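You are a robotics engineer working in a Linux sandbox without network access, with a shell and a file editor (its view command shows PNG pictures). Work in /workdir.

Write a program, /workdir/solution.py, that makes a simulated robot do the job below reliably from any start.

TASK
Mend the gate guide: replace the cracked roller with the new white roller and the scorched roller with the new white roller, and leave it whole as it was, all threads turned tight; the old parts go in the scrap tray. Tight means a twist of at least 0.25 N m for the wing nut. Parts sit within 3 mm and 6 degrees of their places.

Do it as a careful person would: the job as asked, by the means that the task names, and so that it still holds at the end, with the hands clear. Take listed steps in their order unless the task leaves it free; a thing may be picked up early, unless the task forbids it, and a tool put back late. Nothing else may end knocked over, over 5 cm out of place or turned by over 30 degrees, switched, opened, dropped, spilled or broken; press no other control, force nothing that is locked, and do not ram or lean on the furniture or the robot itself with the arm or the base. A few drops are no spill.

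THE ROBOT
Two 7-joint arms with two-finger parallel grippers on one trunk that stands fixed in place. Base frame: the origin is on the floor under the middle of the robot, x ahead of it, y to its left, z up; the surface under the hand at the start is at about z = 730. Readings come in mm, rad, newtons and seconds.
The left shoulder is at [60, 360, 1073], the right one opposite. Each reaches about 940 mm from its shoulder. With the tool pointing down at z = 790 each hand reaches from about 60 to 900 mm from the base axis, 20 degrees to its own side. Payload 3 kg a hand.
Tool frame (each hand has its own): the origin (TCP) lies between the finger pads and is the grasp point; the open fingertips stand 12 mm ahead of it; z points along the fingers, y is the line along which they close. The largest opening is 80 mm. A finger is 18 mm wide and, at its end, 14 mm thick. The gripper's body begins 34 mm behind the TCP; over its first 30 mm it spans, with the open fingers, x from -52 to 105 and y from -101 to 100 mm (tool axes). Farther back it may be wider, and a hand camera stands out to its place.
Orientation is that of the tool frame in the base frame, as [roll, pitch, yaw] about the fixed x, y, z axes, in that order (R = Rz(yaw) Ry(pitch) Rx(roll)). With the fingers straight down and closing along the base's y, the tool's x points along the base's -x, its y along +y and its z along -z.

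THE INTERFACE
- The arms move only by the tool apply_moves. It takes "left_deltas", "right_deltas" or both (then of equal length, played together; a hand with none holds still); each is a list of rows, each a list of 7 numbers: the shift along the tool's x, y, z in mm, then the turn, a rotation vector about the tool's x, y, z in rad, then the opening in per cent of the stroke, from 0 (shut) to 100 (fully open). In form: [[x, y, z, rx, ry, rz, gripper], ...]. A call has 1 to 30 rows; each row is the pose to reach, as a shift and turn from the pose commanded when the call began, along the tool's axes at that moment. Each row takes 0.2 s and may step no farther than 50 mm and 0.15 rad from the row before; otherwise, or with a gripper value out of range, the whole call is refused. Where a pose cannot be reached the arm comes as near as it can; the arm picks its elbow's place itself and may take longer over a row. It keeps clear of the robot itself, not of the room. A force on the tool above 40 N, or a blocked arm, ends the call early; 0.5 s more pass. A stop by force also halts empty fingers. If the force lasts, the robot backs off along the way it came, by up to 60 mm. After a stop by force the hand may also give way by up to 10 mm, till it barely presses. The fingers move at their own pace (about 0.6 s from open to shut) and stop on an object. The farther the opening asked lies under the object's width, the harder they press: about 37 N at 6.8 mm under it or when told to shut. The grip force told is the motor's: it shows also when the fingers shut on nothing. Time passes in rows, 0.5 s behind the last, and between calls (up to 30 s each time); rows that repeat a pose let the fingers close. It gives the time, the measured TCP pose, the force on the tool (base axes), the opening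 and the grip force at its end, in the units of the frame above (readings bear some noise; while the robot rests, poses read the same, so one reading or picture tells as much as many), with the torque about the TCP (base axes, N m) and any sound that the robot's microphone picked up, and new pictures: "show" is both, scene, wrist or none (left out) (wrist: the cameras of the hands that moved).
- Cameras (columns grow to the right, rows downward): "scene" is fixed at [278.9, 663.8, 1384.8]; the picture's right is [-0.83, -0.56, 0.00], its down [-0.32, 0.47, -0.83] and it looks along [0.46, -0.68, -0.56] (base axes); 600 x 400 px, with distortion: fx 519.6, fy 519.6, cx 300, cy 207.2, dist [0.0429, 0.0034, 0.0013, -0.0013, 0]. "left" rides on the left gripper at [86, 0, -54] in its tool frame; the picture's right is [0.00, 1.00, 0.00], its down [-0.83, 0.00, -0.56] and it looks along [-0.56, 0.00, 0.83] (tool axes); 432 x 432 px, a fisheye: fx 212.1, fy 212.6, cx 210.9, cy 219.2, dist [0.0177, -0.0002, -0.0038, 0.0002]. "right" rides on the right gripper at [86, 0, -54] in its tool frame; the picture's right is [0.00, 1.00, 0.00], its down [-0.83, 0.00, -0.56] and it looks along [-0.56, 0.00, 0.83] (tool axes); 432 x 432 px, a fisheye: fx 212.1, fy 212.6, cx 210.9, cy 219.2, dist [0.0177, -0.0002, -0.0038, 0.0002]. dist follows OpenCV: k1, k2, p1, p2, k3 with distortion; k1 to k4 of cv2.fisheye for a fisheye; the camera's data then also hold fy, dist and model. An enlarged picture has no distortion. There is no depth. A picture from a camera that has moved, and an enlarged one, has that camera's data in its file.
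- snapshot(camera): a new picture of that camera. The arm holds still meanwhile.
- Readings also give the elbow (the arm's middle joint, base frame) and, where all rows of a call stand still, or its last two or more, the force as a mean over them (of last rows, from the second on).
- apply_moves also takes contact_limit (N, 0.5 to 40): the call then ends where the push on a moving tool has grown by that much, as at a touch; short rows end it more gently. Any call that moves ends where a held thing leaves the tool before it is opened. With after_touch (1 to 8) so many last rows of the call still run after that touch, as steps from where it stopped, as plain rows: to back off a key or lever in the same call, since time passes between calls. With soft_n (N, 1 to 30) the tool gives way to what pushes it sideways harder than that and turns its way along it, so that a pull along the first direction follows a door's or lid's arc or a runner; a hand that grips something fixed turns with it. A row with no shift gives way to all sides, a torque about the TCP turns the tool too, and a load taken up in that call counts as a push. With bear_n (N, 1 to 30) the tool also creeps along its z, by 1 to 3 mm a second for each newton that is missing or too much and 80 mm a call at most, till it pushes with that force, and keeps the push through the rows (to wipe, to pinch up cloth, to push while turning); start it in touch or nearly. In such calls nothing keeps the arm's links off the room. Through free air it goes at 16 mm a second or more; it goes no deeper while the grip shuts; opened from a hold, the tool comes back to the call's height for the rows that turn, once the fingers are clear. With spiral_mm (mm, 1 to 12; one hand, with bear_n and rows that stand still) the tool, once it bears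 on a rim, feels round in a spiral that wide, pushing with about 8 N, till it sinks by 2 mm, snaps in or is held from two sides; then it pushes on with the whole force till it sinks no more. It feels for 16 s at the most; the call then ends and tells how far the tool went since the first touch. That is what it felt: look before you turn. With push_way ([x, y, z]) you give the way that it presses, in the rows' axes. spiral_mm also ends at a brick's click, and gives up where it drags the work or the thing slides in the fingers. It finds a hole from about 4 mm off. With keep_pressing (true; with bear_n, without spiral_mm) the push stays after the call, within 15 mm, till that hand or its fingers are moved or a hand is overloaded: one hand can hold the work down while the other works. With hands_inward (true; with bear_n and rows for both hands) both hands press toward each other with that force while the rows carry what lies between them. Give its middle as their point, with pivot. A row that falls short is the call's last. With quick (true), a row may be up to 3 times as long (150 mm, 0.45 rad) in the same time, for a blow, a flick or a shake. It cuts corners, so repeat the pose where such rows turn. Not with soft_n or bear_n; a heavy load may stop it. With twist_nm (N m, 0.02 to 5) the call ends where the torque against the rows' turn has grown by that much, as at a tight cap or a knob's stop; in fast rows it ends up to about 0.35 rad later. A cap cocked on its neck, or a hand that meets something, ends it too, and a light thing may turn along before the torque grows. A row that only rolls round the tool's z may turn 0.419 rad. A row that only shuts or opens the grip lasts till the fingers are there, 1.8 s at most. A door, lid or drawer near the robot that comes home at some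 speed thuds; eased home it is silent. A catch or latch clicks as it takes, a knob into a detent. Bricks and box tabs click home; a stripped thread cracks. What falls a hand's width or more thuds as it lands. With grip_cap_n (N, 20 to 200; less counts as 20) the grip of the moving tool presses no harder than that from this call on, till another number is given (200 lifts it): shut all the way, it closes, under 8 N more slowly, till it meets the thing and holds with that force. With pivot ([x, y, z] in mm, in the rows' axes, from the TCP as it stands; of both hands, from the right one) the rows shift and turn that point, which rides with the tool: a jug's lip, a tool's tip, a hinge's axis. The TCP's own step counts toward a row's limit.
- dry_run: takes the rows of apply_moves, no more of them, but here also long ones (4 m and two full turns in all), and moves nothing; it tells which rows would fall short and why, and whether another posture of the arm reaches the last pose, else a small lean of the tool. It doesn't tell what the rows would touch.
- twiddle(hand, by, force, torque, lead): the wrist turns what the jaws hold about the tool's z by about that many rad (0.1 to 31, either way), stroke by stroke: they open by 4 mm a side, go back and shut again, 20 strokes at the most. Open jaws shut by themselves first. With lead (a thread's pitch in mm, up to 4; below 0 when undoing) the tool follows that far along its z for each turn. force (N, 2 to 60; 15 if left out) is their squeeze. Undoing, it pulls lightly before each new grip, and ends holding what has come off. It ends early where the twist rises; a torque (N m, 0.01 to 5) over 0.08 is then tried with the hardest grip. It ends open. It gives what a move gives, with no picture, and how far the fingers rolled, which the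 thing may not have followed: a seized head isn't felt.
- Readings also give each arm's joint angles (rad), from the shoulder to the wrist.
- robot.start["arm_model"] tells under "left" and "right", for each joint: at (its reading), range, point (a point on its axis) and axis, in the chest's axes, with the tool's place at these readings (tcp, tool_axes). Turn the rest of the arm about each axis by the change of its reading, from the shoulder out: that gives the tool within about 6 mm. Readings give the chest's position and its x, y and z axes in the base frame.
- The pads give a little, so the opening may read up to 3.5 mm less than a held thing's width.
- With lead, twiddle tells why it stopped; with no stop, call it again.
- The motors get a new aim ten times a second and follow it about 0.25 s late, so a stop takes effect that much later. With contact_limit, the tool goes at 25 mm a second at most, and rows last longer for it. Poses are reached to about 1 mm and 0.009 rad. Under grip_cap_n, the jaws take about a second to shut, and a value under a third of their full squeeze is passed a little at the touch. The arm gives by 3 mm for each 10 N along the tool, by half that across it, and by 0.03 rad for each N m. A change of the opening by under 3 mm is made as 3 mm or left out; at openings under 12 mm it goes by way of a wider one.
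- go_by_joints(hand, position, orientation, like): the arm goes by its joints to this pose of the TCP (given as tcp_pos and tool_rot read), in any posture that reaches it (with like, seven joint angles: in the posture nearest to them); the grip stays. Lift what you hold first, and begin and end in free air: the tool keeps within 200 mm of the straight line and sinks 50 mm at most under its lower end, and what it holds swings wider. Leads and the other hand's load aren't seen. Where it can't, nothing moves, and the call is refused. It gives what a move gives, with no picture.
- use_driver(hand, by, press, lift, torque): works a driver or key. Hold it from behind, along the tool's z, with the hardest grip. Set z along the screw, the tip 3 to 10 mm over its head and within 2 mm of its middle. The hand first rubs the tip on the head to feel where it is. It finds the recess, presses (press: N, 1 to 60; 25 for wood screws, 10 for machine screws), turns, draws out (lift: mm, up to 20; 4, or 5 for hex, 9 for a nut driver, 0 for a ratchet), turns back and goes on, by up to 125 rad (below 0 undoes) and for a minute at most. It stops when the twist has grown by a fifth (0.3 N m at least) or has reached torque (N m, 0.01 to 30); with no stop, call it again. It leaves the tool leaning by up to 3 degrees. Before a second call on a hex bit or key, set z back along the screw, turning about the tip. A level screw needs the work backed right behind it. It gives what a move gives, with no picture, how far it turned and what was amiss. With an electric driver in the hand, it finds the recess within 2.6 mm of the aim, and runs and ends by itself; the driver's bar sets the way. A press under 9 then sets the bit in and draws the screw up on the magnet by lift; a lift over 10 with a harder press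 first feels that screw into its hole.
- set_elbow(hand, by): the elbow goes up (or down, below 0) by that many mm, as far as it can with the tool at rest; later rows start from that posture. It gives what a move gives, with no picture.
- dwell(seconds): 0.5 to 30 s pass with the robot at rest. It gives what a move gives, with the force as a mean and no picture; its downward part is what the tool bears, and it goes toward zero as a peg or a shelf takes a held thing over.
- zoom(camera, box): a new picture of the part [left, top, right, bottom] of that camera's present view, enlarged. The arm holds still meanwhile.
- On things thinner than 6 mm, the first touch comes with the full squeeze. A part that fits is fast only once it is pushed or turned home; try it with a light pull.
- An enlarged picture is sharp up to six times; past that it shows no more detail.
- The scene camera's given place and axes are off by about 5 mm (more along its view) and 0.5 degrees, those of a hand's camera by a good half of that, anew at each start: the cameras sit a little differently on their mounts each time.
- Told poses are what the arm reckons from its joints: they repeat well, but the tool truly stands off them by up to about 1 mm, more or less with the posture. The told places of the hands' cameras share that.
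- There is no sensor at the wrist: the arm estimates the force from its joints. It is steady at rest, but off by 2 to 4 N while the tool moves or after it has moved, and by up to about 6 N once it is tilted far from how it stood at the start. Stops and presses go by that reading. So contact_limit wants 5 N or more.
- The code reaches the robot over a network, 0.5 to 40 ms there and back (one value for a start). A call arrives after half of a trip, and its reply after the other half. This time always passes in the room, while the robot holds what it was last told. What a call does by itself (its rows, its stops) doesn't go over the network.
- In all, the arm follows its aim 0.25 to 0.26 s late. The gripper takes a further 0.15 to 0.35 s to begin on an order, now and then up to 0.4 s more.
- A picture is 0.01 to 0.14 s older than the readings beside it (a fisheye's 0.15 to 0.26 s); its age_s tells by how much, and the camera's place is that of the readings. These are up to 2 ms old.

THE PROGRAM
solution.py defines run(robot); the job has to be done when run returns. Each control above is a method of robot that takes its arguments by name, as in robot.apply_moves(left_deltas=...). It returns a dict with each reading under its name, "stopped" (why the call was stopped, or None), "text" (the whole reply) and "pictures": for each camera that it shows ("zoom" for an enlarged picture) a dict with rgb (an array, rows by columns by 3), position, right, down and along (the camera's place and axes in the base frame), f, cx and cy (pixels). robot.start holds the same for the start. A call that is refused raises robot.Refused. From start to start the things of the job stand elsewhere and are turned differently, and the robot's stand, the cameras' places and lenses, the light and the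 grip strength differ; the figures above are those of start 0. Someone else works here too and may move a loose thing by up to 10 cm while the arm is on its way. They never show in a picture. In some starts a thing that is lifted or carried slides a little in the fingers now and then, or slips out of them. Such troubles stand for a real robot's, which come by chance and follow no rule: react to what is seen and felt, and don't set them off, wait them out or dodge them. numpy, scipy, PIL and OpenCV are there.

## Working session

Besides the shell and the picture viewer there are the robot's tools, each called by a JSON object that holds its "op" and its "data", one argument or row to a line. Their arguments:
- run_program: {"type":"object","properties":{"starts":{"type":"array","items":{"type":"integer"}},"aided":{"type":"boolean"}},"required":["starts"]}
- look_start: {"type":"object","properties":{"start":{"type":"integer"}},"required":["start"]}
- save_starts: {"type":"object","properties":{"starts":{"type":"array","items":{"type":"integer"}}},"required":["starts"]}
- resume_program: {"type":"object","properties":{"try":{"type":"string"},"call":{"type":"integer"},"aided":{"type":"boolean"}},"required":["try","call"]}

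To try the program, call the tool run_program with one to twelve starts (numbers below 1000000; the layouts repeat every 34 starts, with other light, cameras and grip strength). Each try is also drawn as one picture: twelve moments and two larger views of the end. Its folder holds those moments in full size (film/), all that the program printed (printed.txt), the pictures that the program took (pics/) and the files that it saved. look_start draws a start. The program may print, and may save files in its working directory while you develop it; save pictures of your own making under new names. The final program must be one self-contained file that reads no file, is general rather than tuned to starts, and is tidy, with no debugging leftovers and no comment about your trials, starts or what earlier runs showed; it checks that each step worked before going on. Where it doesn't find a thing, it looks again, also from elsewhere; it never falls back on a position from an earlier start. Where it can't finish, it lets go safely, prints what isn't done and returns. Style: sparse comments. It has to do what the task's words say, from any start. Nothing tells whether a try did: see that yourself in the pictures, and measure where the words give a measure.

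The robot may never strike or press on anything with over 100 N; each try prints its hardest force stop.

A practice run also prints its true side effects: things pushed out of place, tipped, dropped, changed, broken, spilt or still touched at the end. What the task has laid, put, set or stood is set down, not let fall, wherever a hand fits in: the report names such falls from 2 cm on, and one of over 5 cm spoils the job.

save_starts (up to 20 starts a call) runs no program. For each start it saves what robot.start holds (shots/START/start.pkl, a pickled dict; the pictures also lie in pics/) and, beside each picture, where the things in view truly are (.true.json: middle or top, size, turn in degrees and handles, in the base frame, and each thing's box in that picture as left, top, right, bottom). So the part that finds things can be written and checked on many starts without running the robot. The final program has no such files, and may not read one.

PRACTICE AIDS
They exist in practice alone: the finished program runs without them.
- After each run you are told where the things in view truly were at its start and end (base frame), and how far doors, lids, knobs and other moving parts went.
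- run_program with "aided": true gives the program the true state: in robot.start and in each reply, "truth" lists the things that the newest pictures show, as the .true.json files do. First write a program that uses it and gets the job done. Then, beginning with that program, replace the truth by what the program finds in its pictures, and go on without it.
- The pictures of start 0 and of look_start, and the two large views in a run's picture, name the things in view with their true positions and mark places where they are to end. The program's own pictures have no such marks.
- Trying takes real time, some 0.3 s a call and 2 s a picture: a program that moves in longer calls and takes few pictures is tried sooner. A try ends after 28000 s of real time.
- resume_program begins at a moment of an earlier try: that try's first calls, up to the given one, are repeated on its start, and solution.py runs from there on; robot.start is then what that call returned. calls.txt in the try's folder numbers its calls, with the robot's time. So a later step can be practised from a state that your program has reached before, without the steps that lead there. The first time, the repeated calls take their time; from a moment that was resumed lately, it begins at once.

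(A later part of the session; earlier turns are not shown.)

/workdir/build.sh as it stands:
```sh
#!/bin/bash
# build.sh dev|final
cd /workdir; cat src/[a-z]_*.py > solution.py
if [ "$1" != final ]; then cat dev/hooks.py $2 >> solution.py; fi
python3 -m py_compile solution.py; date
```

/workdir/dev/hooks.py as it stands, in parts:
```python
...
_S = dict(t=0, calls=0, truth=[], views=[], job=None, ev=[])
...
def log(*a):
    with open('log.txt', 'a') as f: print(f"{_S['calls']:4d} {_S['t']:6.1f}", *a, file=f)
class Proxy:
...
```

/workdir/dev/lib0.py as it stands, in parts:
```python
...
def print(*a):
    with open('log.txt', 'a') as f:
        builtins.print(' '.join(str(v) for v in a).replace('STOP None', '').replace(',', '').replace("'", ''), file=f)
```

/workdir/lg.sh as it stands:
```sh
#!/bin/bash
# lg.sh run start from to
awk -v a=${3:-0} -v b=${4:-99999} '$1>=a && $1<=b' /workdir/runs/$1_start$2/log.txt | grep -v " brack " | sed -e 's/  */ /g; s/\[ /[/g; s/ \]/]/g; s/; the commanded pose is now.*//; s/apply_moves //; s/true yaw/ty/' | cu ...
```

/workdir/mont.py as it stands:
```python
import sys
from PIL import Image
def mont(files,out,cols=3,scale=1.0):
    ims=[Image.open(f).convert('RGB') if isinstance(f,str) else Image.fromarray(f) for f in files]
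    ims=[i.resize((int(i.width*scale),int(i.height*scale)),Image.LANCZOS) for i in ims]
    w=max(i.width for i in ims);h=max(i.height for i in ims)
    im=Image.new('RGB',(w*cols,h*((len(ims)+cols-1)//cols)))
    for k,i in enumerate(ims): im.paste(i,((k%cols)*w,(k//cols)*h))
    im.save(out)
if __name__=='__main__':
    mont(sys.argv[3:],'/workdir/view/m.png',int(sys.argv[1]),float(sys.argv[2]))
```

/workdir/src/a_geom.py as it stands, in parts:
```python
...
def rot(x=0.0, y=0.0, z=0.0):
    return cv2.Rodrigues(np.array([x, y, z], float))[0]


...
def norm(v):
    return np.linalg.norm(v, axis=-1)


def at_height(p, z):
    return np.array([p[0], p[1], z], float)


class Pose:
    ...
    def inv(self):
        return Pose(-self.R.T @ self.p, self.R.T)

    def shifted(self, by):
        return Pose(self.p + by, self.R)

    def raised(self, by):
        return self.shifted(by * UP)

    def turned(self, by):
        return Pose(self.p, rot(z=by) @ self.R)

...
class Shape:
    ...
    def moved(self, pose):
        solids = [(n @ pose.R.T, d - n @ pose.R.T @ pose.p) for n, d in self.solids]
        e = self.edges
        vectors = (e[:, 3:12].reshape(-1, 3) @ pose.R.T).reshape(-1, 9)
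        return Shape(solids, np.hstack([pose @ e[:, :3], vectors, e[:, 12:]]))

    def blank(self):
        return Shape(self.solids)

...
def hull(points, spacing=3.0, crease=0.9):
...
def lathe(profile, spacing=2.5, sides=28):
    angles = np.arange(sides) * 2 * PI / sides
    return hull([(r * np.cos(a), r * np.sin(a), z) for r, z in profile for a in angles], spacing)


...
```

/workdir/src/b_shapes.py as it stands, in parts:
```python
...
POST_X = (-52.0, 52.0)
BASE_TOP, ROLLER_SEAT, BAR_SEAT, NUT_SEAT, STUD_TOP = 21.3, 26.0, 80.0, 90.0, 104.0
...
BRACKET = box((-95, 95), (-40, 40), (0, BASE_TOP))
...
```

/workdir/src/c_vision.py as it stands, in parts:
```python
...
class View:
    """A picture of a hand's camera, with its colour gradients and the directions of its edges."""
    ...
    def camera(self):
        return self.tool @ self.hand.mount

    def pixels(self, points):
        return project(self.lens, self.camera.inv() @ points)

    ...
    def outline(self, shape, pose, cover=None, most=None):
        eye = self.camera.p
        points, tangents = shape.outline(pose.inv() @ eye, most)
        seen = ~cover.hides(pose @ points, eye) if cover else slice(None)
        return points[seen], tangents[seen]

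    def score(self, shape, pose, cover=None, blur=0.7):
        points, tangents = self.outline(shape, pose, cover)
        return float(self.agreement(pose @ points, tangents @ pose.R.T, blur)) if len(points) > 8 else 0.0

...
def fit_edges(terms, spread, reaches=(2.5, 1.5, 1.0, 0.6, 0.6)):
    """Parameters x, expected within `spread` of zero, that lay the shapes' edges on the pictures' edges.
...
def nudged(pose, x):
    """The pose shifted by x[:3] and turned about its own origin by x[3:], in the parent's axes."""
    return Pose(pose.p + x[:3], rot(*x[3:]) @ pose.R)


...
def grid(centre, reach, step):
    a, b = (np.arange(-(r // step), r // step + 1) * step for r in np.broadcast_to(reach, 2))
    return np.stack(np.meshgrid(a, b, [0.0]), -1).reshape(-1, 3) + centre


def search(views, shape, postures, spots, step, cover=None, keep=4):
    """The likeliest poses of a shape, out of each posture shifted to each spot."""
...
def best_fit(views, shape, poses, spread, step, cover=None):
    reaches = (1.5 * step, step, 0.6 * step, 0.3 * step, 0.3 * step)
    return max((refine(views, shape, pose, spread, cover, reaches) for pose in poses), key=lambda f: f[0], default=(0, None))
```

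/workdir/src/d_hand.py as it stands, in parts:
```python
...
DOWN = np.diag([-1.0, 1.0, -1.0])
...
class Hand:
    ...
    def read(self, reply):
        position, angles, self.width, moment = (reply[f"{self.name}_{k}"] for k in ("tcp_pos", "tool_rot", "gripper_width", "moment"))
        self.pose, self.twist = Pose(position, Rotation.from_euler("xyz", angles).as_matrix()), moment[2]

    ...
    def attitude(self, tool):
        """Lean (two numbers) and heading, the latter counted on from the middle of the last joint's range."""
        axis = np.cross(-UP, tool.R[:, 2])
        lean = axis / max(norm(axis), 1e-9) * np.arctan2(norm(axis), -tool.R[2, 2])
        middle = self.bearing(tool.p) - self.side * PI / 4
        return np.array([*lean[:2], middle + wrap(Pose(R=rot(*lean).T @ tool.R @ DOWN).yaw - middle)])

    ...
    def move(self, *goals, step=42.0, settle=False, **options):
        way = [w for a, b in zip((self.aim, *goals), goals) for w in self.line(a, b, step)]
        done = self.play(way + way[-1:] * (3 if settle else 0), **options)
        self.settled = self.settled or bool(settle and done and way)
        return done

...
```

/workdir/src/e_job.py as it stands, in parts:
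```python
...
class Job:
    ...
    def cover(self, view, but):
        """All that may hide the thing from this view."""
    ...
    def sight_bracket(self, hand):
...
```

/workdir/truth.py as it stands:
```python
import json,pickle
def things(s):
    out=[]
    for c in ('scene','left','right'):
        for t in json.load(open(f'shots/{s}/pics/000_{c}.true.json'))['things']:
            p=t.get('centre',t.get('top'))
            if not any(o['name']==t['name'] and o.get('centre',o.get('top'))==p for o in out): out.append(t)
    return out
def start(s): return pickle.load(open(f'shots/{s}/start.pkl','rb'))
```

```bash
cd /workdir && for s in 1 2 11 12 13 29; do echo == $s; grep -E "HUNT|False|tight (True|False)" runs/014_start$s/log.txt | sed -e 's/  */ /g' | cut -c1-150; done; cat > dev/rec.py <<'E'
import sys; sys.path.insert(0,'/workdir')
import glob,pickle,time
for f in sorted(glob.glob('/workdir/src/[a-z]_*.py')): exec(compile(open(f).read(),f,'exec'))
from truth import start
from mont import mont
np.set_printoptions(precision=1,suppress=True,linewidth=200)
def P(t): return None if t is None else Pose(*t)
def records(d):
    V=pickle.load(open(d+'/views.pkl','rb'))
    for r in V: r['pic']['rgb']=cv2.imdecode(r['pic']['rgb'],1)
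    return V
class _R: start=start(0)
def scene(r):
    """job, hand and view as they were at this picture"""
    j=Job(_R);j.board=P(r['board']);j.things=[]
    for cls,name,pose,seat,m in r['things']:
        t=globals()[cls](name,P(pose))
        if cls not in('Bracket','Tray'): t.seat=P(seat);t.mounted=m
        j.things.append(t)
    if len(j.things)>4:
        j.bracket,j.tray=j.things[:2];j.new=j.things[2:4];j.bar=j.things[4];j.nuts=j.things[5:7];j.old=j.things[7:]
    h=[h for h in j.hands if h.name==r['hand']][0];h.mount=P(r['mount']);h.width=r['width'];h.floor=r['floor']
    h.load=j.things[r['load']] if r['load'] is not None else None;h.load_pose=P(r['load_pose'])
    v=View(h,r['pic'],r['width']);h.pose=h.aim=v.tool;h.look=lambda *a,**k:v
    return j,h,v
def true(r,name,mid):
    key={'old roller':('cracked roller','scorched roller'),'bracket':('guide bracket',)}.get(name,(name,))
    c=[t for t in r['truth'] if t['name'] in key and 'centre' in t]
    return min(c,key=lambda t:norm(np.array(t['centre'])-mid)) if c else None
def draw(v,items,scale=1):
    im=cv2.resize(np.clip(v.rgb*min(2,110/v.rgb.mean()),0,255).astype(np.uint8),None,fx=scale,fy=scale,interpolation=cv2.INTER_CUBIC)
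    for k,(sh,pose,*cov) in enumerate(items):
        Q,T=v.outline(sh,pose,*cov)
        for u in v.pixels(pose@Q):
            if abs(u).max()<2000: cv2.circle(im,tuple(int(q) for q in np.round(((u+.5)*scale-.5)*16)),int(10*max(scale,1.3)),[(0,255,0),(255,0,255),(255,255,0),(0,255,255)][k%4],-1,cv2.LINE_AA,4)
    return im
E
cat > /tmp/a.py <<'E'
exec(open('dev/rec.py').read())
for d in ['runs/013_start0','runs/014_start2']:
    V=records(d);o=[]
    for k in range(10,len(V)-1):
        a,b=V[k],V[k+1]
        if b['call']==a['call']+1: o.append(f"{k}:{norm(np.array(a['pic']['position'])-b['pic']['position']):.1f}")
    print(d,*o, V[12]['pic'].get('age_s'), V[12]['pic']['rgb'].shape)
E
python3 /tmp/a.py; grep brack runs/014_start2/log.txt | sed -e 's/  */ /g; s/tilt 0.0 | //; s/bracket//; s/tilt 0//' | cut -c1-120
```

```text
== 1
 201 427.4 sight v37 right False 0.40 - old roller [611.1 64.7 770.7] yaw -66.6 tilt 0.3 | ERR [-0.9 0.7 2.7] true yaw -67.0 tilt 0
 201 427.4 HUNT old roller
 206 438.0 HUNTED old roller [612.2 64.4 768.9] yaw 0.0 tilt 0.0 | ERR [0.2 0.4 0.9] true yaw -67.0 tilt 0
 309 603.7 put False
 309 603.7 HUNT bridge bar
 315 635.2 sight v65 right False 0.18 - bridge bar [ 673.2 -180.1 747.4] yaw -96.9 tilt 0.0 | ERR [ 6.2 -163.1 0.4] true yaw -142.0 tilt 0
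 321 669.2 sight v68 right False 0.09 - bridge bar [ 786.8 -200.8 747.4] yaw -96.3 tilt 0.0 | ERR [ 119.8 -183.8 0.4] true yaw -142.0 tilt 0
 327 702.3 sight v71 right False -0.01 - bridge bar [ 700.1 -124.7 747.4] yaw 173.1 tilt 0.0 | ERR [ 33.1 -107.7 0.4] true yaw -142.0 tilt 0
 331 718.7 HUNTED bridge bar [665.5 -16.6 747.4] yaw -142.2 tilt 0.0 | ERR [-1.5 0.4 0.4] true yaw -142.0 tilt 0
 403 866.1 tight True slack 0.00 [0.25, 0.53, 0.46, 0.58, 0.78]
 463 982.3 tight True slack 0.00 [0.07, 0.24, 0.44, 0.84, 1.08]
 479 999.8 tight True slack 0.16 [0.7, 0.99]
== 2
 379 711.3 tight False slack -0.04 [0.04, -0.05, 0.06, -0.04, 0.02]
 395 746.6 tight False slack -0.03 [-0.11, -0.1, -0.13, 0.02, 0.0]
 398 749.0 tight True slack -0.03 [0.5, 0.79]
 468 888.5 tight True slack 0.03 [-0.09, 0.19, 0.43, 0.79, 0.78]
 487 908.2 tight True slack 0.01 [0.04, 0.22, 0.42, 0.67, 0.89]
== 11
 374 755.4 tight True slack -0.05 [0.1, 0.34, 0.51, 0.5]
 438 902.7 tight True slack -0.11 [0.0, 0.22, 0.27, 0.19, 0.34, 0.34, 0.44, 0.67]
== 12
 195 408.7 sight v38 left False 0.10 - white roller [731.7 146.8 768. ] yaw -0.6 tilt 0.0 | ERR [60.7 26.8 0. ] true yaw 27.0 tilt 0
 195 408.7 HUNT white roller
 199 413.5 HUNTED white roller [671.4 120.9 769.6] yaw 0.0 tilt 0.0 | ERR [0.4 0.9 1.6] true yaw 27.0 tilt 0
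 321 656.8 tight True slack -0.05 [0.31, 0.49, 0.52]
 382 798.8 tight True slack -0.03 [0.32, 0.46, 0.49, 0.46, 0.56, 0.63]
 388 804.6 sight v71 left False 0.48 M wing nut [834.1 120.8 852.4] yaw -56.7 tilt 0.0 | ERR [ 1.1 -0.2 8.4] true yaw -50.0 tilt 0
 399 817.4 tight True slack -0.05 [0.32, 0.45, 0.72]
== 13
 276 544.4 put False
 276 544.4 HUNT bridge bar
 280 559.7 sight v57 right False 0.48 - bridge bar [681.5 -45.2 768.6] yaw -129.1 tilt 0.0 | ERR [ 21.5 251.8 21.6] true yaw -174.0 tilt 0
 284 577.9 sight v59 right False 0.39 - bridge bar [718. -78.9 768.6] yaw -129.0 tilt 0.0 | ERR [ 58. 218.1 21.6] true yaw -174.0 tilt 0
 290 609.3 sight v62 right False 0.46 - bridge bar [659. -59.8 768.6] yaw -129.1 tilt 0.0 | ERR [ -1. 237.2 21.6] true yaw -174.0 tilt 0
 294 625.6 sight v64 right False 0.48 - bridge bar [997.2 -64.4 735.3] yaw -85.1 tilt 0.0 | ERR [337.2 232.6 -11.7] true yaw -174.0 tilt 0
 298 644.4 HUNTED bridge bar [ 658.8 -296.4 747.3] yaw -174.1 tilt 0.0 | ERR [-1.2 0.6 0.3] true yaw -174.0 tilt 0
 370 782.7 tight False slack -0.03 [-0.07, -0.13, 0.0, -0.1, 0.02]
 373 785.0 tight True slack -0.03 [0.45, 0.7]
 389 801.2 tight True slack 0.05 [0.52, 0.85]
 447 919.2 tight True slack -0.10 [0.26, 0.45, 0.57]
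== 29
 211 445.6 sight v41 right False 0.03 - white roller [ 681.4 -154. 768. ] yaw 2.8 tilt 0.0 | ERR [ 5.4 -97. 0. ] true yaw -91.0 tilt 0
 211 445.6 HUNT white roller
 215 451.1 HUNTED white roller [675.4 -57.4 768.8] yaw -0.0 tilt 0.0 | ERR [-0.6 -0.4 0.8] true yaw -91.0 tilt 0
 322 664.4 tight True slack 0.27 [0.41, 0.68, 0.81, 0.8, 0.74, 0.98]
 380 787.9 tight True slack 0.23 [0.34, 0.71, 0.93]
 397 806.5 tight True slack 0.12 [0.39, 0.6, 0.81]
 414 825.9 tight True slack 0.19 [0.48, 0.65, 0.99]
 430 843.6 tight True slack 0.19 [0.9, 1.19]
runs/013_start0 10:0.0 12:0.0 14:0.0 18:0.1 20:0.1 22:0.0 24:0.0 26:0.0 30:0.1 34:0.0 38:0.0 43:0.0 47:0.0 55:0.0 58:0.0 60:0.0 63:0.0 66:0.0 68:0.0 0.231 (432, 432, 3)
runs/014_start2 10:0.1 12:0.0 14:0.0 16:0.1 18:0.0 20:0.0 22:0.0 26:0.0 28:0.0 30:0.1 34:0.1 38:0.1 42:0.0 47:0.1 51:0.0 68:0.1 71:0.0 73:0.0 76:0.0 78:0.0 80:0.0 83:0.0 85:0.0 87:0.0 89:0.0 0.206 (432, 432, 3)
 4 4.4 found  [ 712.5 -161.2 794. ] yaw -84.3 ERR [-15.5 -3.2 0. ] true yaw -80.0 
 12 33.6 calib v5 right 0.82 [-0.4 -2.1 -4.3] [0.01, -0.04, 0.04]  [ 727.1 -158.2 794.5] yaw -80.1 ERR [-0.9 -0.2 0.5] t
 20 50.1 calib v9 left 0.81 [-1.9 2.5 1.8] [0.06, -0.19, -0.03]  [ 728.1 -156.7 795. ] yaw -80.1 ERR [0.1 1.3 1. ] true 
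 23 60.4 brack v10 right 0.79  [ 727.7 -156.6 794.5] yaw -80.2 ERR [-0.3 1.4 0.5] true yaw -80.0 
 61 157.9 brack v12 right 0.74  [ 727.7 -156.8 794.5] yaw -80.6 ERR [-0.3 1.2 0.5] true yaw -80.0 
 64 160.1 brack v14 right 0.77  [ 727.4 -156.8 794.5] yaw -80.6 ERR [-0.6 1.2 0.5] true yaw -80.0 
 82 199.0 brack v16 right 0.76  [ 727.7 -156.9 794.5] yaw -80.7 ERR [-0.3 1.1 0.5] true yaw -80.0 
 85 201.1 brack v18 right 0.77  [ 727.7 -156.6 794.5] yaw -80.6 ERR [-0.3 1.4 0.5] true yaw -80.0 
 101 233.8 brack v20 right 0.76  [ 727.7 -156.8 794.5] yaw -80.7 ERR [-0.3 1.2 0.5] true yaw -80.0 
 104 239.5 brack v22 right 0.78  [ 727.8 -157. 794.5] yaw -80.6 ERR [-0.2 1. 0.5] true yaw -80.0 
 122 264.3 brack v26 right 0.87  [ 726.5 -157.1 794.5] yaw -80.2 ERR [-1.5 0.9 0.5] true yaw -80.0 
 160 360.9 brack v28 right 0.79  [ 726.1 -157.4 794.5] yaw -80.3 ERR [-0.9 0.6 0.5] true yaw -81.0 
 163 365.7 brack v30 right 0.85  [ 726.1 -157.5 794.5] yaw -80.3 ERR [-0.9 0.5 0.5] true yaw -81.0 
 181 392.3 brack v34 right 0.85  [ 726.2 -157.3 794.5] yaw -80.3 ERR [-0.8 -0.3 0.5] true yaw -81.0 
 200 423.8 brack v38 left 0.78  [ 726.4 -156.5 795. ] yaw -80.4 ERR [-0.6 0.5 1. ] true yaw -81.0 
 218 456.5 brack v42 left 0.62  [ 726. -156.3 795. ] yaw -80.4 ERR [-1. 0.7 1. ] true yaw -81.0 
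 245 506.9 brack v47 right 0.84  [ 726.3 -157.9 794.5] yaw -80.5 ERR [-0.7 -0.9 0.5] true yaw -81.0 
 262 534.9 brack v51 right 0.85  [ 726.2 -157.6 794.5] yaw -80.4 ERR [-0.8 -0.6 0.5] true yaw -81.0 
 279 562.9 brack v55 right 0.77  [ 725.1 -157.3 794.5] yaw -80.5 ERR [-1.9 -0.3 0.5] true yaw -81.0 
 321 612.6 brack v63 right 0.76  [ 725.1 -157.2 794.5] yaw -80.5 ERR [-1.9 -0.2 0.5] true yaw -81.0 
 345 647.3 brack v68 right 0.76  [ 726.8 -157.4 794.5] yaw -80.5 ERR [-0.2 -0.4 0.5] true yaw -81.0 
 354 657.5 brack v71 right 0.82  [ 726.8 -158.1 794.5] yaw -80.2 ERR [-0.2 -1.1 0.5] true yaw -81.0 
 403 754.6 brack v73 right 0.75  [ 726.1 -157.2 794.5] yaw -81.4 ERR [ 0.1 -0.2 0.5] true yaw -83.0 
 414 771.5 brack v76 right 0.75  [ 725.3 -157.4 794.5] yaw -81.9 ERR [-0.7 -0.4 0.5] true yaw -83.0 
 421 778.6 brack v78 right 0.75  [ 725.4 -157.4 794.5] yaw -81.9 ERR [-0.6 -0.4 0.5] true yaw -83.0 
 424 781.4 brack v80 right 0.77  [ 725.2 -157.5 794.5] yaw -82.0 ERR [-0.8 -0.5 0.5] true yaw -83.0 
 433 791.2 brack v83 right 0.77  [ 725.2 -157.2 794.5] yaw -81.9 ERR [-0.8 -0.2 0.5] true yaw -83.0 
 473 894.2 brack v85 right 0.85  [ 724.5 -158.1 794.5] yaw -82.3 ERR [-1.5 -1.1 0.5] true yaw -83.0 
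 476 896.3 brack v87 right 0.79  [ 724.7 -158.2 794.5] yaw -82.3 ERR [-1.3 -1.2 0.5] true yaw -83.0 
 492 913.7 brack v89 right 0.83  [ 724.3 -158.5 794.5] yaw -82.4 ERR [-1.7 -1.5 0.5] true yaw -83.0 
```

```bash
cd /workdir && ./lg.sh 014 1 294 309; echo; ./lg.sh 014 13 262 276; echo; ./lg.sh 014 2 336 404; cat > /tmp/a.py <<'E'
exec(open('dev/rec.py').read())
ims=[]
for d,ks in (('runs/014_start2',[73,78,63,89]),('runs/013_start0',[47,66])):
    V=records(d)
    for k in ks:
        j,h,v=scene(V[k]);j.sight_bracket(h);ims.append(draw(v,[(BRACKET,j.bracket.pose,j.cover(v,j.bracket))],1.25))
mont(ims,'view/m.png',3)
E
python3 /tmp/a.py
```

```text
 294 582.2 put True
 295 582.2 sight v60 right True 0.76 M white roller [720.8 -258.6 796.5] yaw -2.3 tilt 1.1 | ERR [-2.2 0.4 2.5] ty -169.0 tilt 0
 295 582.2 STEP fit the bar cpu 49
 297 586.1 sight v61 right True 0.91 - bridge bar [666.4 -18.2 748.7] yaw -141.8 tilt 0.1 | ERR [-2.6 -0.2 1.7] ty -142.0 tilt 0
 301 592.1 lower short -0.7 off [-0.1 0.6 -0.7] aim [0.9 0.7 0.] w 54.0 stretch 618
 303 595.0 pick right bridge bar True w 31.7 [666.4 -18.2 756.7] [0. -0. 38.2] stretch 618
 304 595.6 ! stopped in row 1 (right hand): the held thing left the tool
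 309 603.7 put False
 309 603.7 HUNT bridge bar

 262 522.2 put True
 263 522.2 sight v53 right True 0.75 M white roller [662.3 -105.9 795.] yaw -0.2 tilt 1.3 | ERR [-2.7 0.1 1.] ty -140.0 tilt 0
 263 522.2 STEP fit the bar cpu 42
 265 525.8 sight v54 right True 0.95 - bridge bar [659.1 -296.8 749.3] yaw -173.7 tilt 0.3 | ERR [-1.9 0.2 2.3] ty -174.0 tilt 0
 269 531.9 lower short 1.8 off [0.4 -0.2 1.8] aim [0.3 -0. 0.] w 54.0 stretch 526
 271 534.8 ! stopped in row 4 (right hand): the held thing left the tool
 271 534.8 pick right bridge bar True w 18.6 [659.1 -296.8 757.3] [0. -0. 6.3] stretch 526
 276 544.4 put False
 276 544.4 HUNT bridge bar

 337 634.9 sight v67 right True 0.71 - wing nut [682.8 16.8 756.1] yaw 58.8 tilt 0.1 | ERR [-1.2 -0.2 2.1] ty 58.0 tilt 0
 341 641.4 lower short 0.0 off [-0.2 -0.3 0.] aim [0.7 -0.3 0.] w 42.0 stretch 649
 343 644.0 pick right wing nut True w 19.6 [682.8 16.8 758.1] [0. -0. 58.8] stretch 649
 346 647.3 load v69 True 0.61 w 19.6 slid [-0.2 -0.2 -0.8] [0. 0.1 -0.1] wing nut [714.8 -106.9 877.2] yaw 29.2 tilt 0.2 | ERR [-2.2 -0.9 2.2] ty 29.0 tilt 1
 349 651.9 lower short 1.7 off [-0.2 -0.5 1.7] aim [0.6 0.2 0.] w 19.2 stretch 616
 351 655.5 put True
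 352 655.5 sight v70 right True 0.69 M wing nut [718.3 -105.5 853.] yaw 28.6 tilt 0.8 | ERR [-0.7 0.5 -0.] ty 28.0 tilt 0
 355 657.5 sight v72 right True 0.72 M wing nut [716.5 -106.5 855.5] yaw 28.6 tilt 0.2 | ERR [-2.5 -0.5 2.5] ty 28.0 tilt 0
 358 662.1 lower short -0.0 off [0.2 0.2 -0.] aim [1.2 0.4 0.] w 37.4 stretch 617
 374 707.7 ! stopped in row 4 (right hand): the torque grew by the amount asked
 379 711.3 tight False slack -0.04 [0.04, -0.05, 0.06, -0.04, 0.02]
 390 743.0 ! stopped in row 8 (right hand): the torque grew by the amount asked
 395 746.6 tight False slack -0.03 [-0.11, -0.1, -0.13, 0.02, 0.0]
 396 747.5 ! stopped in row 1 (right hand): the torque grew by the amount asked
 398 749.0 tight True slack -0.03 [0.5, 0.79]
 399 749.7 ! stopped in row 1 (right hand): the held thing left the tool
 404 754.6 sight v74 right True 0.60 M wing nut [717.9 -105.9 844.7] yaw -15.7 tilt 0.7 | ERR [-1.1 0.1 0.7] ty -16.0 tilt 0
 404 754.6 STEP screw a wing nut tight cpu 52
```

View /workdir/view/m.png

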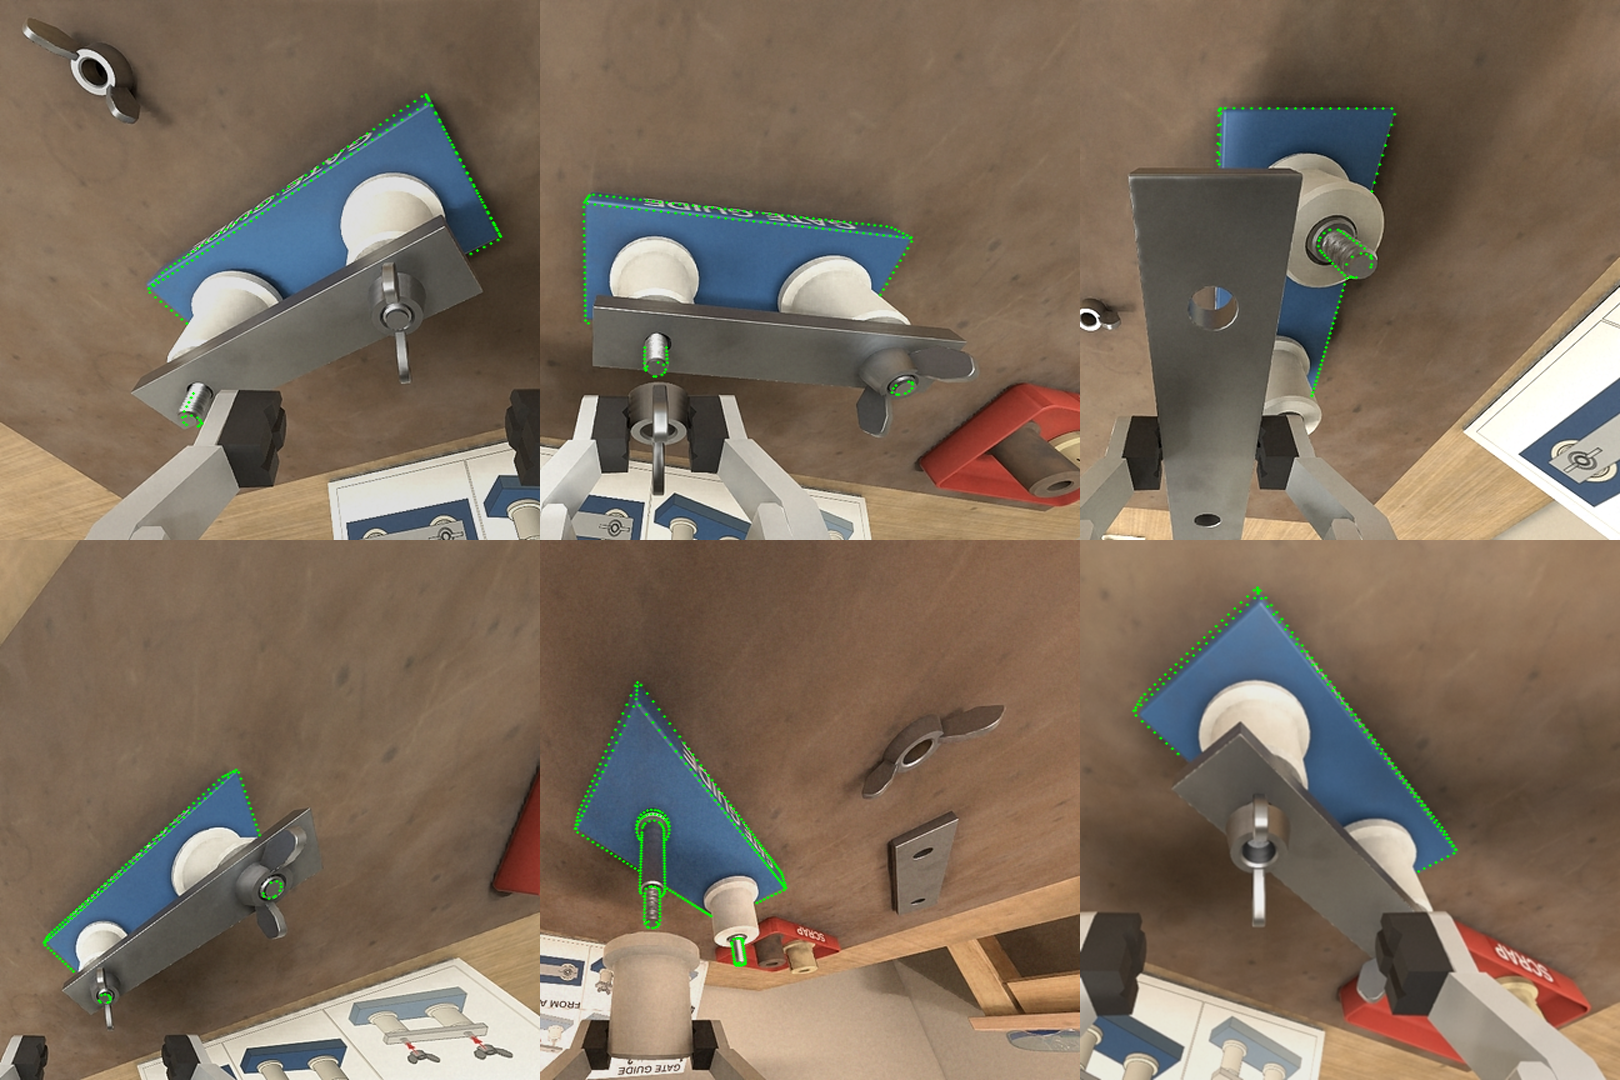

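```bash
cd /workdir && python3 - <<'E'
import re,glob,numpy as np
np.set_printoptions(precision=1,suppress=True)
D={}
for f in sorted(glob.glob('runs/01[34]_*/log.txt')):
    for l in open(f):
        m=re.search(r'load (v\d+) (\w+) (\S+) w (\S+) slid \[(.*?)\] \[(.*?)\] (\w+ \w+)',l)
        if m:
            x=np.array((m[5]+' '+m[6]).split(),float);D.setdefault(m[7],[]).append([*x,float(m[3]),float(m[4])])
            if abs(x[:3]).max()>2.6 or abs(x[3:]).max()>3.5 or m[2]=='False': print(f[5:-8],re.sub(' +',' ',l)[:200].strip())
for k,v in D.items(): v=np.array(v);print(k,len(v),v.mean(0),v.std(0),v[:,6].min(),v[:,7].min(),v[:,7].max())
E
cat > /tmp/a.py <<'E'
exec(open('dev/rec.py').read())
BASE=hull([(a,b,c) for a in(-95,95) for b in(-40,40) for c in(0,BASE_TOP)],4,3.0)
POSTS=BASE.blank()
for x in POST_X:
    for piece in ([(12, BASE_TOP), (12, 25.5)], [(8, 26), (8, 79), (6.8, 80)], [(4.7, 80), (4.7, 102), (3.9, STUD_TOP)]):
        POSTS += lathe(piece).moved(Pose([x, 0, 0]))
def blue(v):
    c=(v.rgb+4)/np.median(v.rgb+4,(0,1));b=(c[...,2]-c[...,0])/(c[...,2]+c[...,0])
    b=cv2.morphologyEx(cv2.GaussianBlur(b,(0,0),0.7),cv2.MORPH_CLOSE,cv2.getStructuringElement(cv2.MORPH_ELLIPSE,(9,9)))
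    return View(v.hand,dict(v.lens,rgb=np.dstack([100+150*np.clip(b,0,1)]*3)),v.opening)
ims=[]
for d,ks in (('runs/014_start2',[73,78]),('runs/013_start0',[47,66]),('runs/014_start10',[10]),('runs/014_start29',[7])):
    V=records(d)
    for k in ks:
        j,h,v=scene(V[k]);b=blue(v);c=j.cover(v,j.bracket);pose=j.bracket.pose;back=v.camera.inv()
        f=lambda x:back@nudged(pose,x)
        x=fit_edges([(b,BASE+POSTS.blank(),f,c),(v,POSTS,f,c)],[1.5,1.5,1e-6,1e-6,1e-6,.02],(4,2.5,1.5,1,.6));pose=nudged(pose,x);t=true(V[k],'bracket',pose.p)
        print(pose.p-t['centre']+[0,0,52],np.degrees(pose.yaw),t['yaw'],b.score(BASE,pose,c))
        ims.append(draw(b,[(BASE+POSTS,pose,c)],1))
mont(ims,'view/m.png',3)
E
python3 /tmp/a.py
```

```text
014_start11 179 397.5 load v32 True 0.62 w 20.2 slid [ 2.3 0.3 -4.5] [-0.1 0.4 1.3] wing nut [ 757.7 -216.3 796. ] yaw 35.4 tilt 0.4 | ERR [-3.3 -0.3 3. ] true yaw -145.0 tilt 0
014_start11 307 609.5 load v59 True 0.77 w 31.7 slid [0.3 0. 0.4] [-0. -3.6 0. ] bridge bar [738.9 -22.2 869.9] yaw -71.8 tilt 3.8 | ERR [-1.1 -0.2 1.9] true yaw -72.0 tilt 5
014_start2 422 778.6 load v79 True 0.71 w 19.2 slid [-3.7 0.1 2. ] [ 0.6 7.3 -0.1] wing nut [ 734.8 -207.9 873.8] yaw 14.2 tilt 7.2 | ERR [-0.2 0.1 0.8] true yaw -166.0 tilt 8
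014_start5 227 465.1 load v44 True 0.63 w 39.2 slid [ 1. 0.5 -2.7] [-0. -1.1 -0. ] white roller [ 644.7 -161.2 894.1] yaw 15.7 tilt 1.0 | ERR [-1.3 0.8 2.1] true yaw -168.0 tilt 0
wing nut 37 [-0.6 -0.1 -0.3  0.1 -0.4 -0.1  0.6 19.2] [0.9 0.3 0.9 0.4 1.6 0.6 0.  0.5] 0.57 18.3 20.3
bridge bar 25 [-0.1 -0.1 -0.1  0.  -0.2  0.   0.8 31.7] [0.3 0.3 0.6 0.1 1.1 0.1 0.  0.1] 0.71 31.5 31.9
old roller 18 [-0.8  0.2  0.6 -0.  -0.1  0.   0.7 39.3] [0.7 0.3 0.8 0.3 0.5 0.  0.1 0.2] 0.46 38.9 39.6
white roller 22 [-0.4  0.2 -1.1 -0.2 -0.1  0.   0.7 39.3] [0.7 0.4 1.  0.4 0.7 0.  0.1 0.2] 0.63 38.9 39.7
[0.4 0.  0.5] -81.10339768936815 -83.0 0.8823248156652848
[-1.2 -0.6  0.5] -82.20774678393883 -83.0 0.9439906348702249
[-1.8 -2.2  0. ] -107.99419371156426 -108.0 0.9081682977261847
[0.5 0.3 0. ] -107.80787721493672 -108.0 0.9677268495881889
[-1.3 -0.4  0.7] -66.93157839724685 -67.0 0.9668536314185419
[-0.3 -1.6  0.8] -87.37574140903692 -87.0 0.5013423551438349
```

View /workdir/view/m.png

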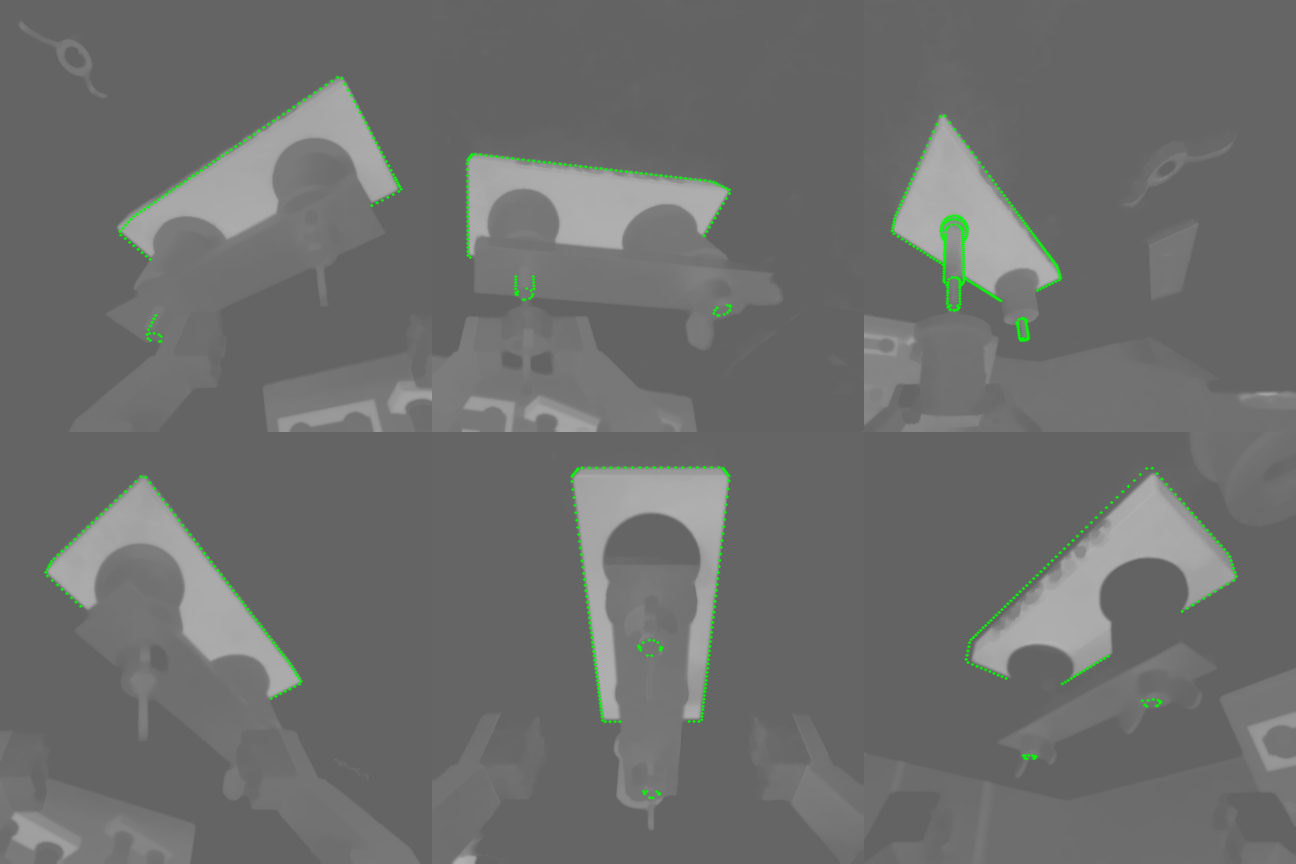

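```bash
cd /workdir && cat > /tmp/a.py <<'E'
exec(open('dev/rec.py').read())
from multiprocessing import Pool
cv2.setNumThreads(1)
def mk(sp,cr,ps):
    B=hull([(a,b,c) for a in(-95,95) for b in(-40,40) for c in(0,BASE_TOP)],sp,cr)
    for x in POST_X:
        for piece,s in zip(([(12, BASE_TOP), (12, 25.5)], [(8, 26), (8, 79), (6.8, 80)], [(4.7, 80), (4.7, 102), (3.9, STUD_TOP)]),ps):
            B += lathe(piece,s).moved(Pose([x, 0, 0]))
    return B
B1=mk(4,.9,(2.5,2.5,1));B2=mk(4,3,(2.5,2.5,1))
def m0(v,p,c): return best_fit([v],BRACKET,[p],[1.5,1.5,0,0,0,.02],2,c)
def ms(B,step=1.0,keep=3):
    def f(v,p,c):
        poses=search([v],B,[p.turned(a) for a in np.arange(-.06,.061,.012)],grid([0,0,0],6,1),1,c,keep)
        return best_fit([v],B,poses,[1.5,1.5,0,0,0,.02],step,c)
    return f
M=dict(old=m0,s=ms(BRACKET),s1=ms(B1),s2=ms(B2))
def one(d):
    V=records(d);out=[];rng=np.random.default_rng(0)
    for k,r in enumerate(V):
        if r['who'][-2]!='sight_bracket' and 'sight_bracket' not in r['who']: continue
        j,h,v=scene(r);t=true(r,'bracket',j.bracket.middle)
        if not t: continue
        T=Pose(at_height(t['centre'],h.floor),rot(z=np.radians(t['yaw'])));c=j.cover(v,j.bracket)
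        p=T.shifted([*rng.normal(0,1.2,2),0]).turned(rng.normal(0,.015));e=[]
        for f in M.values():
            s,q=f(v,p,c);e.append([*(q@[[-52,0,0],[52,0,0]]-T@[[-52,0,0],[52,0,0]])[:,:2].ravel(),s])
        out.append((d[9:],h.name,k,e))
    return out
R=sum(Pool(2).map(one,sorted(glob.glob('runs/01[34]_*'))),[])
E=np.array([r[3] for r in R])
for key in set(r[:2] for r in R):
    m=np.array([r[:2]==key for r in R]);E[m,:,:4]-=np.tile(np.median(E[m,:,:4].reshape(-1,2),0),2)
e=norm(E[...,:4].reshape(len(E),-1,2,2)).max(-1)
for i,n in enumerate(M): print(n,len(e),np.percentile(e[:,i],[50,80,95,99,100]).round(2).tolist(),'score',np.percentile(E[:,i,4],[0,5,50]).round(2).tolist(),[R[k][:3] for k in np.argsort(-e[:,i])[:4]])
E
time python3 /tmp/a.py
```

```text
old 243 [0.99, 2.02, 3.76, 4.31, 5.31] score [0.37, 0.57, 0.8] [('start2', 'right', 80), ('start11', 'left', 69), ('start2', 'right', 63), ('start11', 'right', 51)]
s 243 [0.86, 1.43, 1.99, 2.57, 2.71] score [0.69, 0.76, 0.82] [('start11', 'left', 47), ('start29', 'right', 82), ('start11', 'left', 64), ('start29', 'right', 78)]
s1 243 [0.79, 1.36, 1.97, 2.7, 4.94] score [0.58, 0.67, 0.76] [('start13', 'right', 87), ('start11', 'left', 62), ('start11', 'left', 64), ('start11', 'left', 47)]
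s2 243 [0.78, 1.26, 2.1, 5.46, 6.36] score [0.43, 0.62, 0.73] [('start10', 'right', 12), ('start7', 'right', 12), ('start0', 'left', 68), ('start2', 'right', 12)]
real	1m57.748s
user	3m19.567s
sys	0m1.202s
```

```bash
cd /workdir && python3 - <<'E'
s=open('/tmp/a.py').read().split('def one')[0]
exec(s)
ims=[]
for d,k in (('11',47),('11',64),('11',62),('29',82),('29',78),('13',87)):
    r=records('runs/014_start'+d)[k];j,h,v=scene(r);t=true(r,'bracket',j.bracket.middle)
    T=Pose(at_height(t['centre'],h.floor),rot(z=np.radians(t['yaw'])));c=j.cover(v,j.bracket)
    sc,q=M['s'](v,T,c);print(d,k,sc,q.p-T.p,np.degrees(q.yaw-T.yaw),np.degrees(h.attitude(v.tool)),r['pic']['age_s'])
    ims.append(draw(v,[(BRACKET,q,c)],1.15))
mont(ims,'view/m.png',3)
E
grep calib runs/014_start11/log.txt
```

```text
11 47 0.7755457230789298 [-2.5  3.  -0. ] -0.7693324496116652 [-18.3 -30.5 -31.7] 0.254
11 64 0.7967688539304945 [-0.4  2.  -0. ] -0.8747520224657163 [ -0.1  -0.3 -24.3] 0.227
11 62 0.806130735745367 [-0.5  2.6 -0. ] -0.7979400617344882 [ -0.1  -0.3 -24.3] 0.241
29 82 0.8269414020005675 [-2.7 -2.  -0. ] 0.02002075721649857 [ -0.3   0.1 -45. ] 0.195
29 78 0.8263473992388274 [-2.8  0.1 -0. ] 0.040334591782955516 [ -0.3   0.1 -43.7] 0.175
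13 87 0.8616785970618953 [-1.6  0.5 -0. ] -0.7040495074908951 [ 0.1  0.4 28.4] 0.191
  12   33.8   calib v5 right 0.79 [-3.2 -0.1 -0.7] [0.12, -0.06, 0.02] bracket [740.7 -21.5 795.5] yaw -72.4 tilt 0.0 | ERR [-2.3  1.5  1.5] true yaw -73.0 tilt 0
  20   50.3   calib v9 left 0.79 [ 0.2  3.5 -4.2] [0.35, -0.13, -0.08] bracket [742.7 -21.1 794.4] yaw -72.7 tilt 0.0 | ERR [-0.3  1.9  0.4] true yaw -73.0 tilt 0
```

View /workdir/view/m.png

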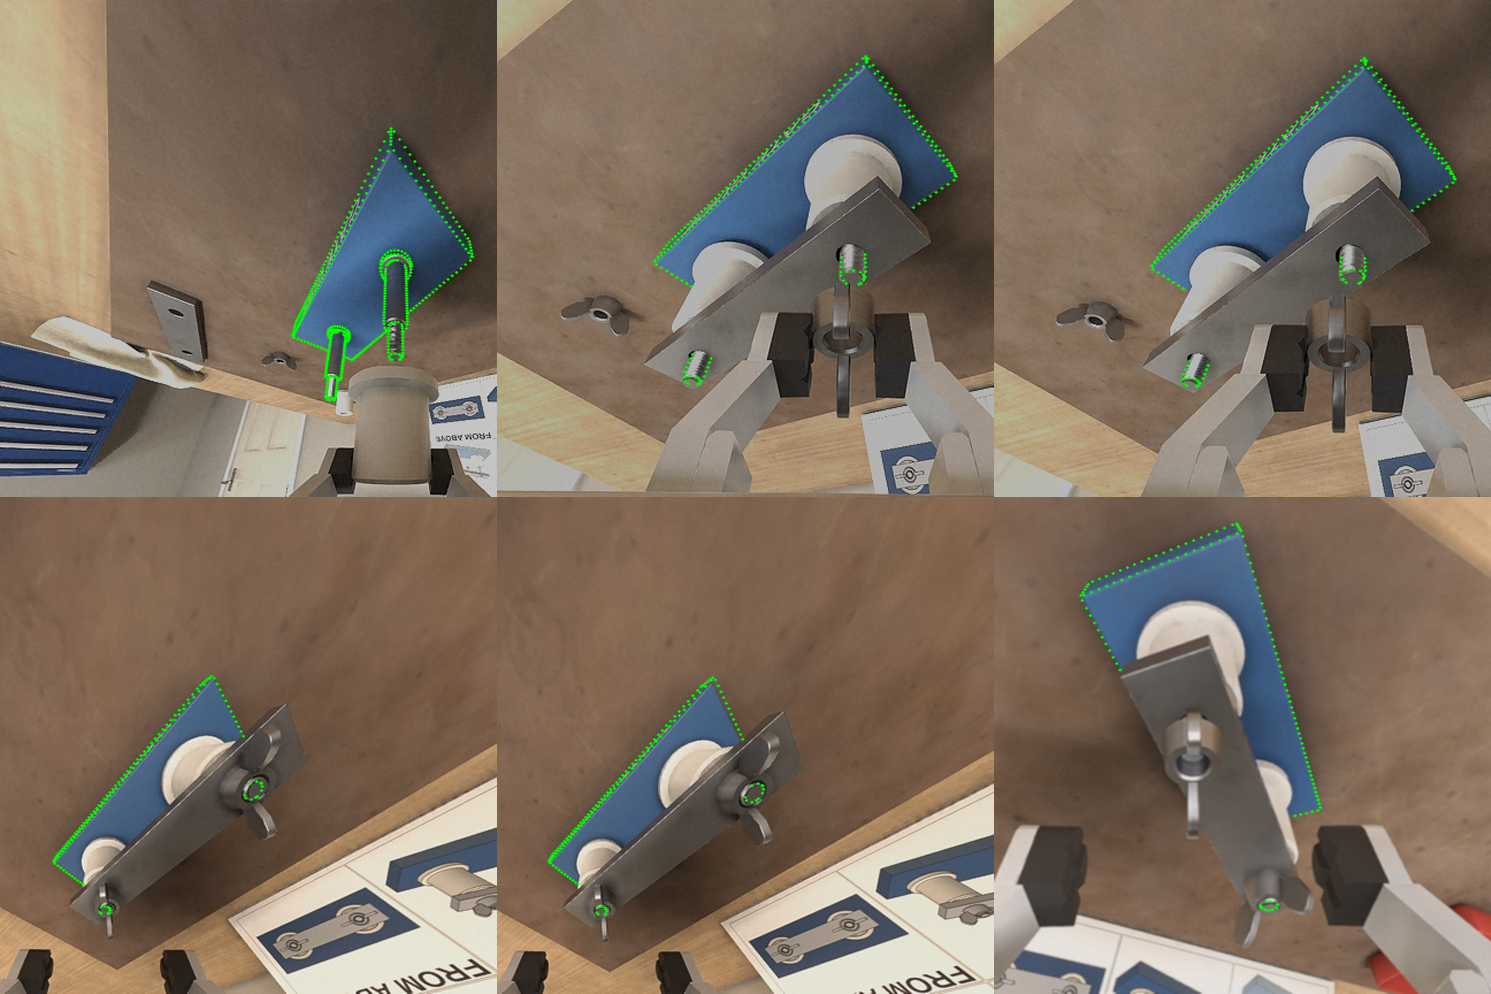

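```bash
cd /workdir && cat > dev/moved.py <<'E'
import pickle,glob,sys,numpy as np
for d in sorted(glob.glob(f'runs/{sys.argv[1]}_*')):
    V=pickle.load(open(d+'/views.pkl','rb'));seen=[];o=[]
    for k,r in enumerate(V):
        for t in r['truth']:
            if t['name'] in('white roller','scrap tray') and 'centre' in t and t['centre'][2]<770:
                m=[s for s in seen if s[0]==t['name'] and np.linalg.norm(np.subtract(s[1],t['centre']))<6]
                if m: m[0][2]=r['call']
                else: seen.append([t['name'],t['centre'],r['call'],r['call']])
    if len(seen)>3: print(d,[(s[0][:5],s[1][:2],s[3],s[2]) for s in seen])
E
python3 dev/moved.py 014; cat > dev/x1.py <<'E'

def run(robot):
    robot=Proxy(robot);j=Job(robot);_S['job']=j
    for h in j.hands:
        for op in (54,30):
            h.opening=op
            g=Pose([640,150*h.side+80,746],DOWN);h.move(g.raised(200),g.raised(25));h.move(g,step=1,contact_limit=7);print(h.name,op,h.pose.p,h.width)
            h.move(g.raised(25))
        h.move(g.raised(200),h.home)
E
./build.sh dev dev/x1.py
```

```text
runs/014_start1 [('white', [835.0, 205.0], 2, 224), ('white', [869.0, -271.0], 2, 242), ('scrap', [837.0, 346.0], 2, 333), ('white', [611.0, 65.0], 259, 261)]
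runs/014_start12 [('white', [727.0, 148.0], 2, 80), ('white', [781.0, -202.0], 2, 219), ('scrap', [843.0, 380.0], 2, 405), ('white', [671.0, 120.0], 82, 201), ('white', [626.0, -28.0], 233, 236)]
runs/014_start29 [('white', [682.0, -154.0], 2, 155), ('white', [788.0, -434.0], 2, 234), ('scrap', [749.0, 188.0], 2, 251), ('white', [676.0, -57.0], 157, 217)]
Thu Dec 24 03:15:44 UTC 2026
```

{"op": "run_program", "data": {
  "starts": [12],
  "aided": true
}}

```text
start 12: the program ran to its end; ended at 44 s after 14 calls; force stops 0; side effects: none; picture: runs/015_start12/film.png
truly, at the start (base frame, mm): guide bracket middle [835.0, 172.0, 794.0], turned -93.0 degrees; white roller middle [727.0, 148.0, 768.0], turned 26.0 degrees; white roller middle [781.0, -202.0, 768.0], turned 132.0 degrees; bridge bar middle [835.0, 172.0, 827.0], turned -93.0 degrees; wing nut middle [838.0, 224.0, 844.0], turned -93.0 degrees; wing nut middle [832.0, 120.0, 844.0], turned -93.0 degrees; cracked roller middle [838.0, 224.0, 794.0], turned -93.0 degrees; scorched roller middle [832.0, 120.0, 794.0], turned -93.0 degrees; scrap tray top [843.0, 380.0, 746.0], turned -90.0 degrees; scrap tray middle [843.0, 380.0, 756.0], turned -90.0 degrees
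truly, at the end (base frame, mm): guide bracket middle [835.0, 172.0, 794.0], turned -93.0 degrees; white roller middle [727.0, 148.0, 768.0], turned 26.0 degrees; white roller middle [781.0, -202.0, 768.0], turned 132.0 degrees; bridge bar middle [835.0, 172.0, 827.0], turned -93.0 degrees; wing nut middle [838.0, 224.0, 844.0], turned -93.0 degrees; wing nut middle [832.0, 120.0, 844.0], turned -93.0 degrees; cracked roller middle [838.0, 224.0, 794.0], turned -93.0 degrees; scorched roller middle [832.0, 120.0, 794.0], turned -93.0 degrees; scrap tray top [843.0, 380.0, 746.0], turned -90.0 degrees; cloth middle [602.0, -461.0, 741.0], its own corners [[629.0, -501.0, 731.0], [663.0, -402.0, 731.0], [526.0, -380.0, 731.0], [537.0, -521.0, 733.0]], 54% lying open
left 54 [640.5 229.8 754.5] 54.0
left 30 [639.7 230.3 754.5] 30.0
right 54 [640.4 -69.7 753.8] 54.0
right 30 [639.2 -70.3 753.8] 30.0
```

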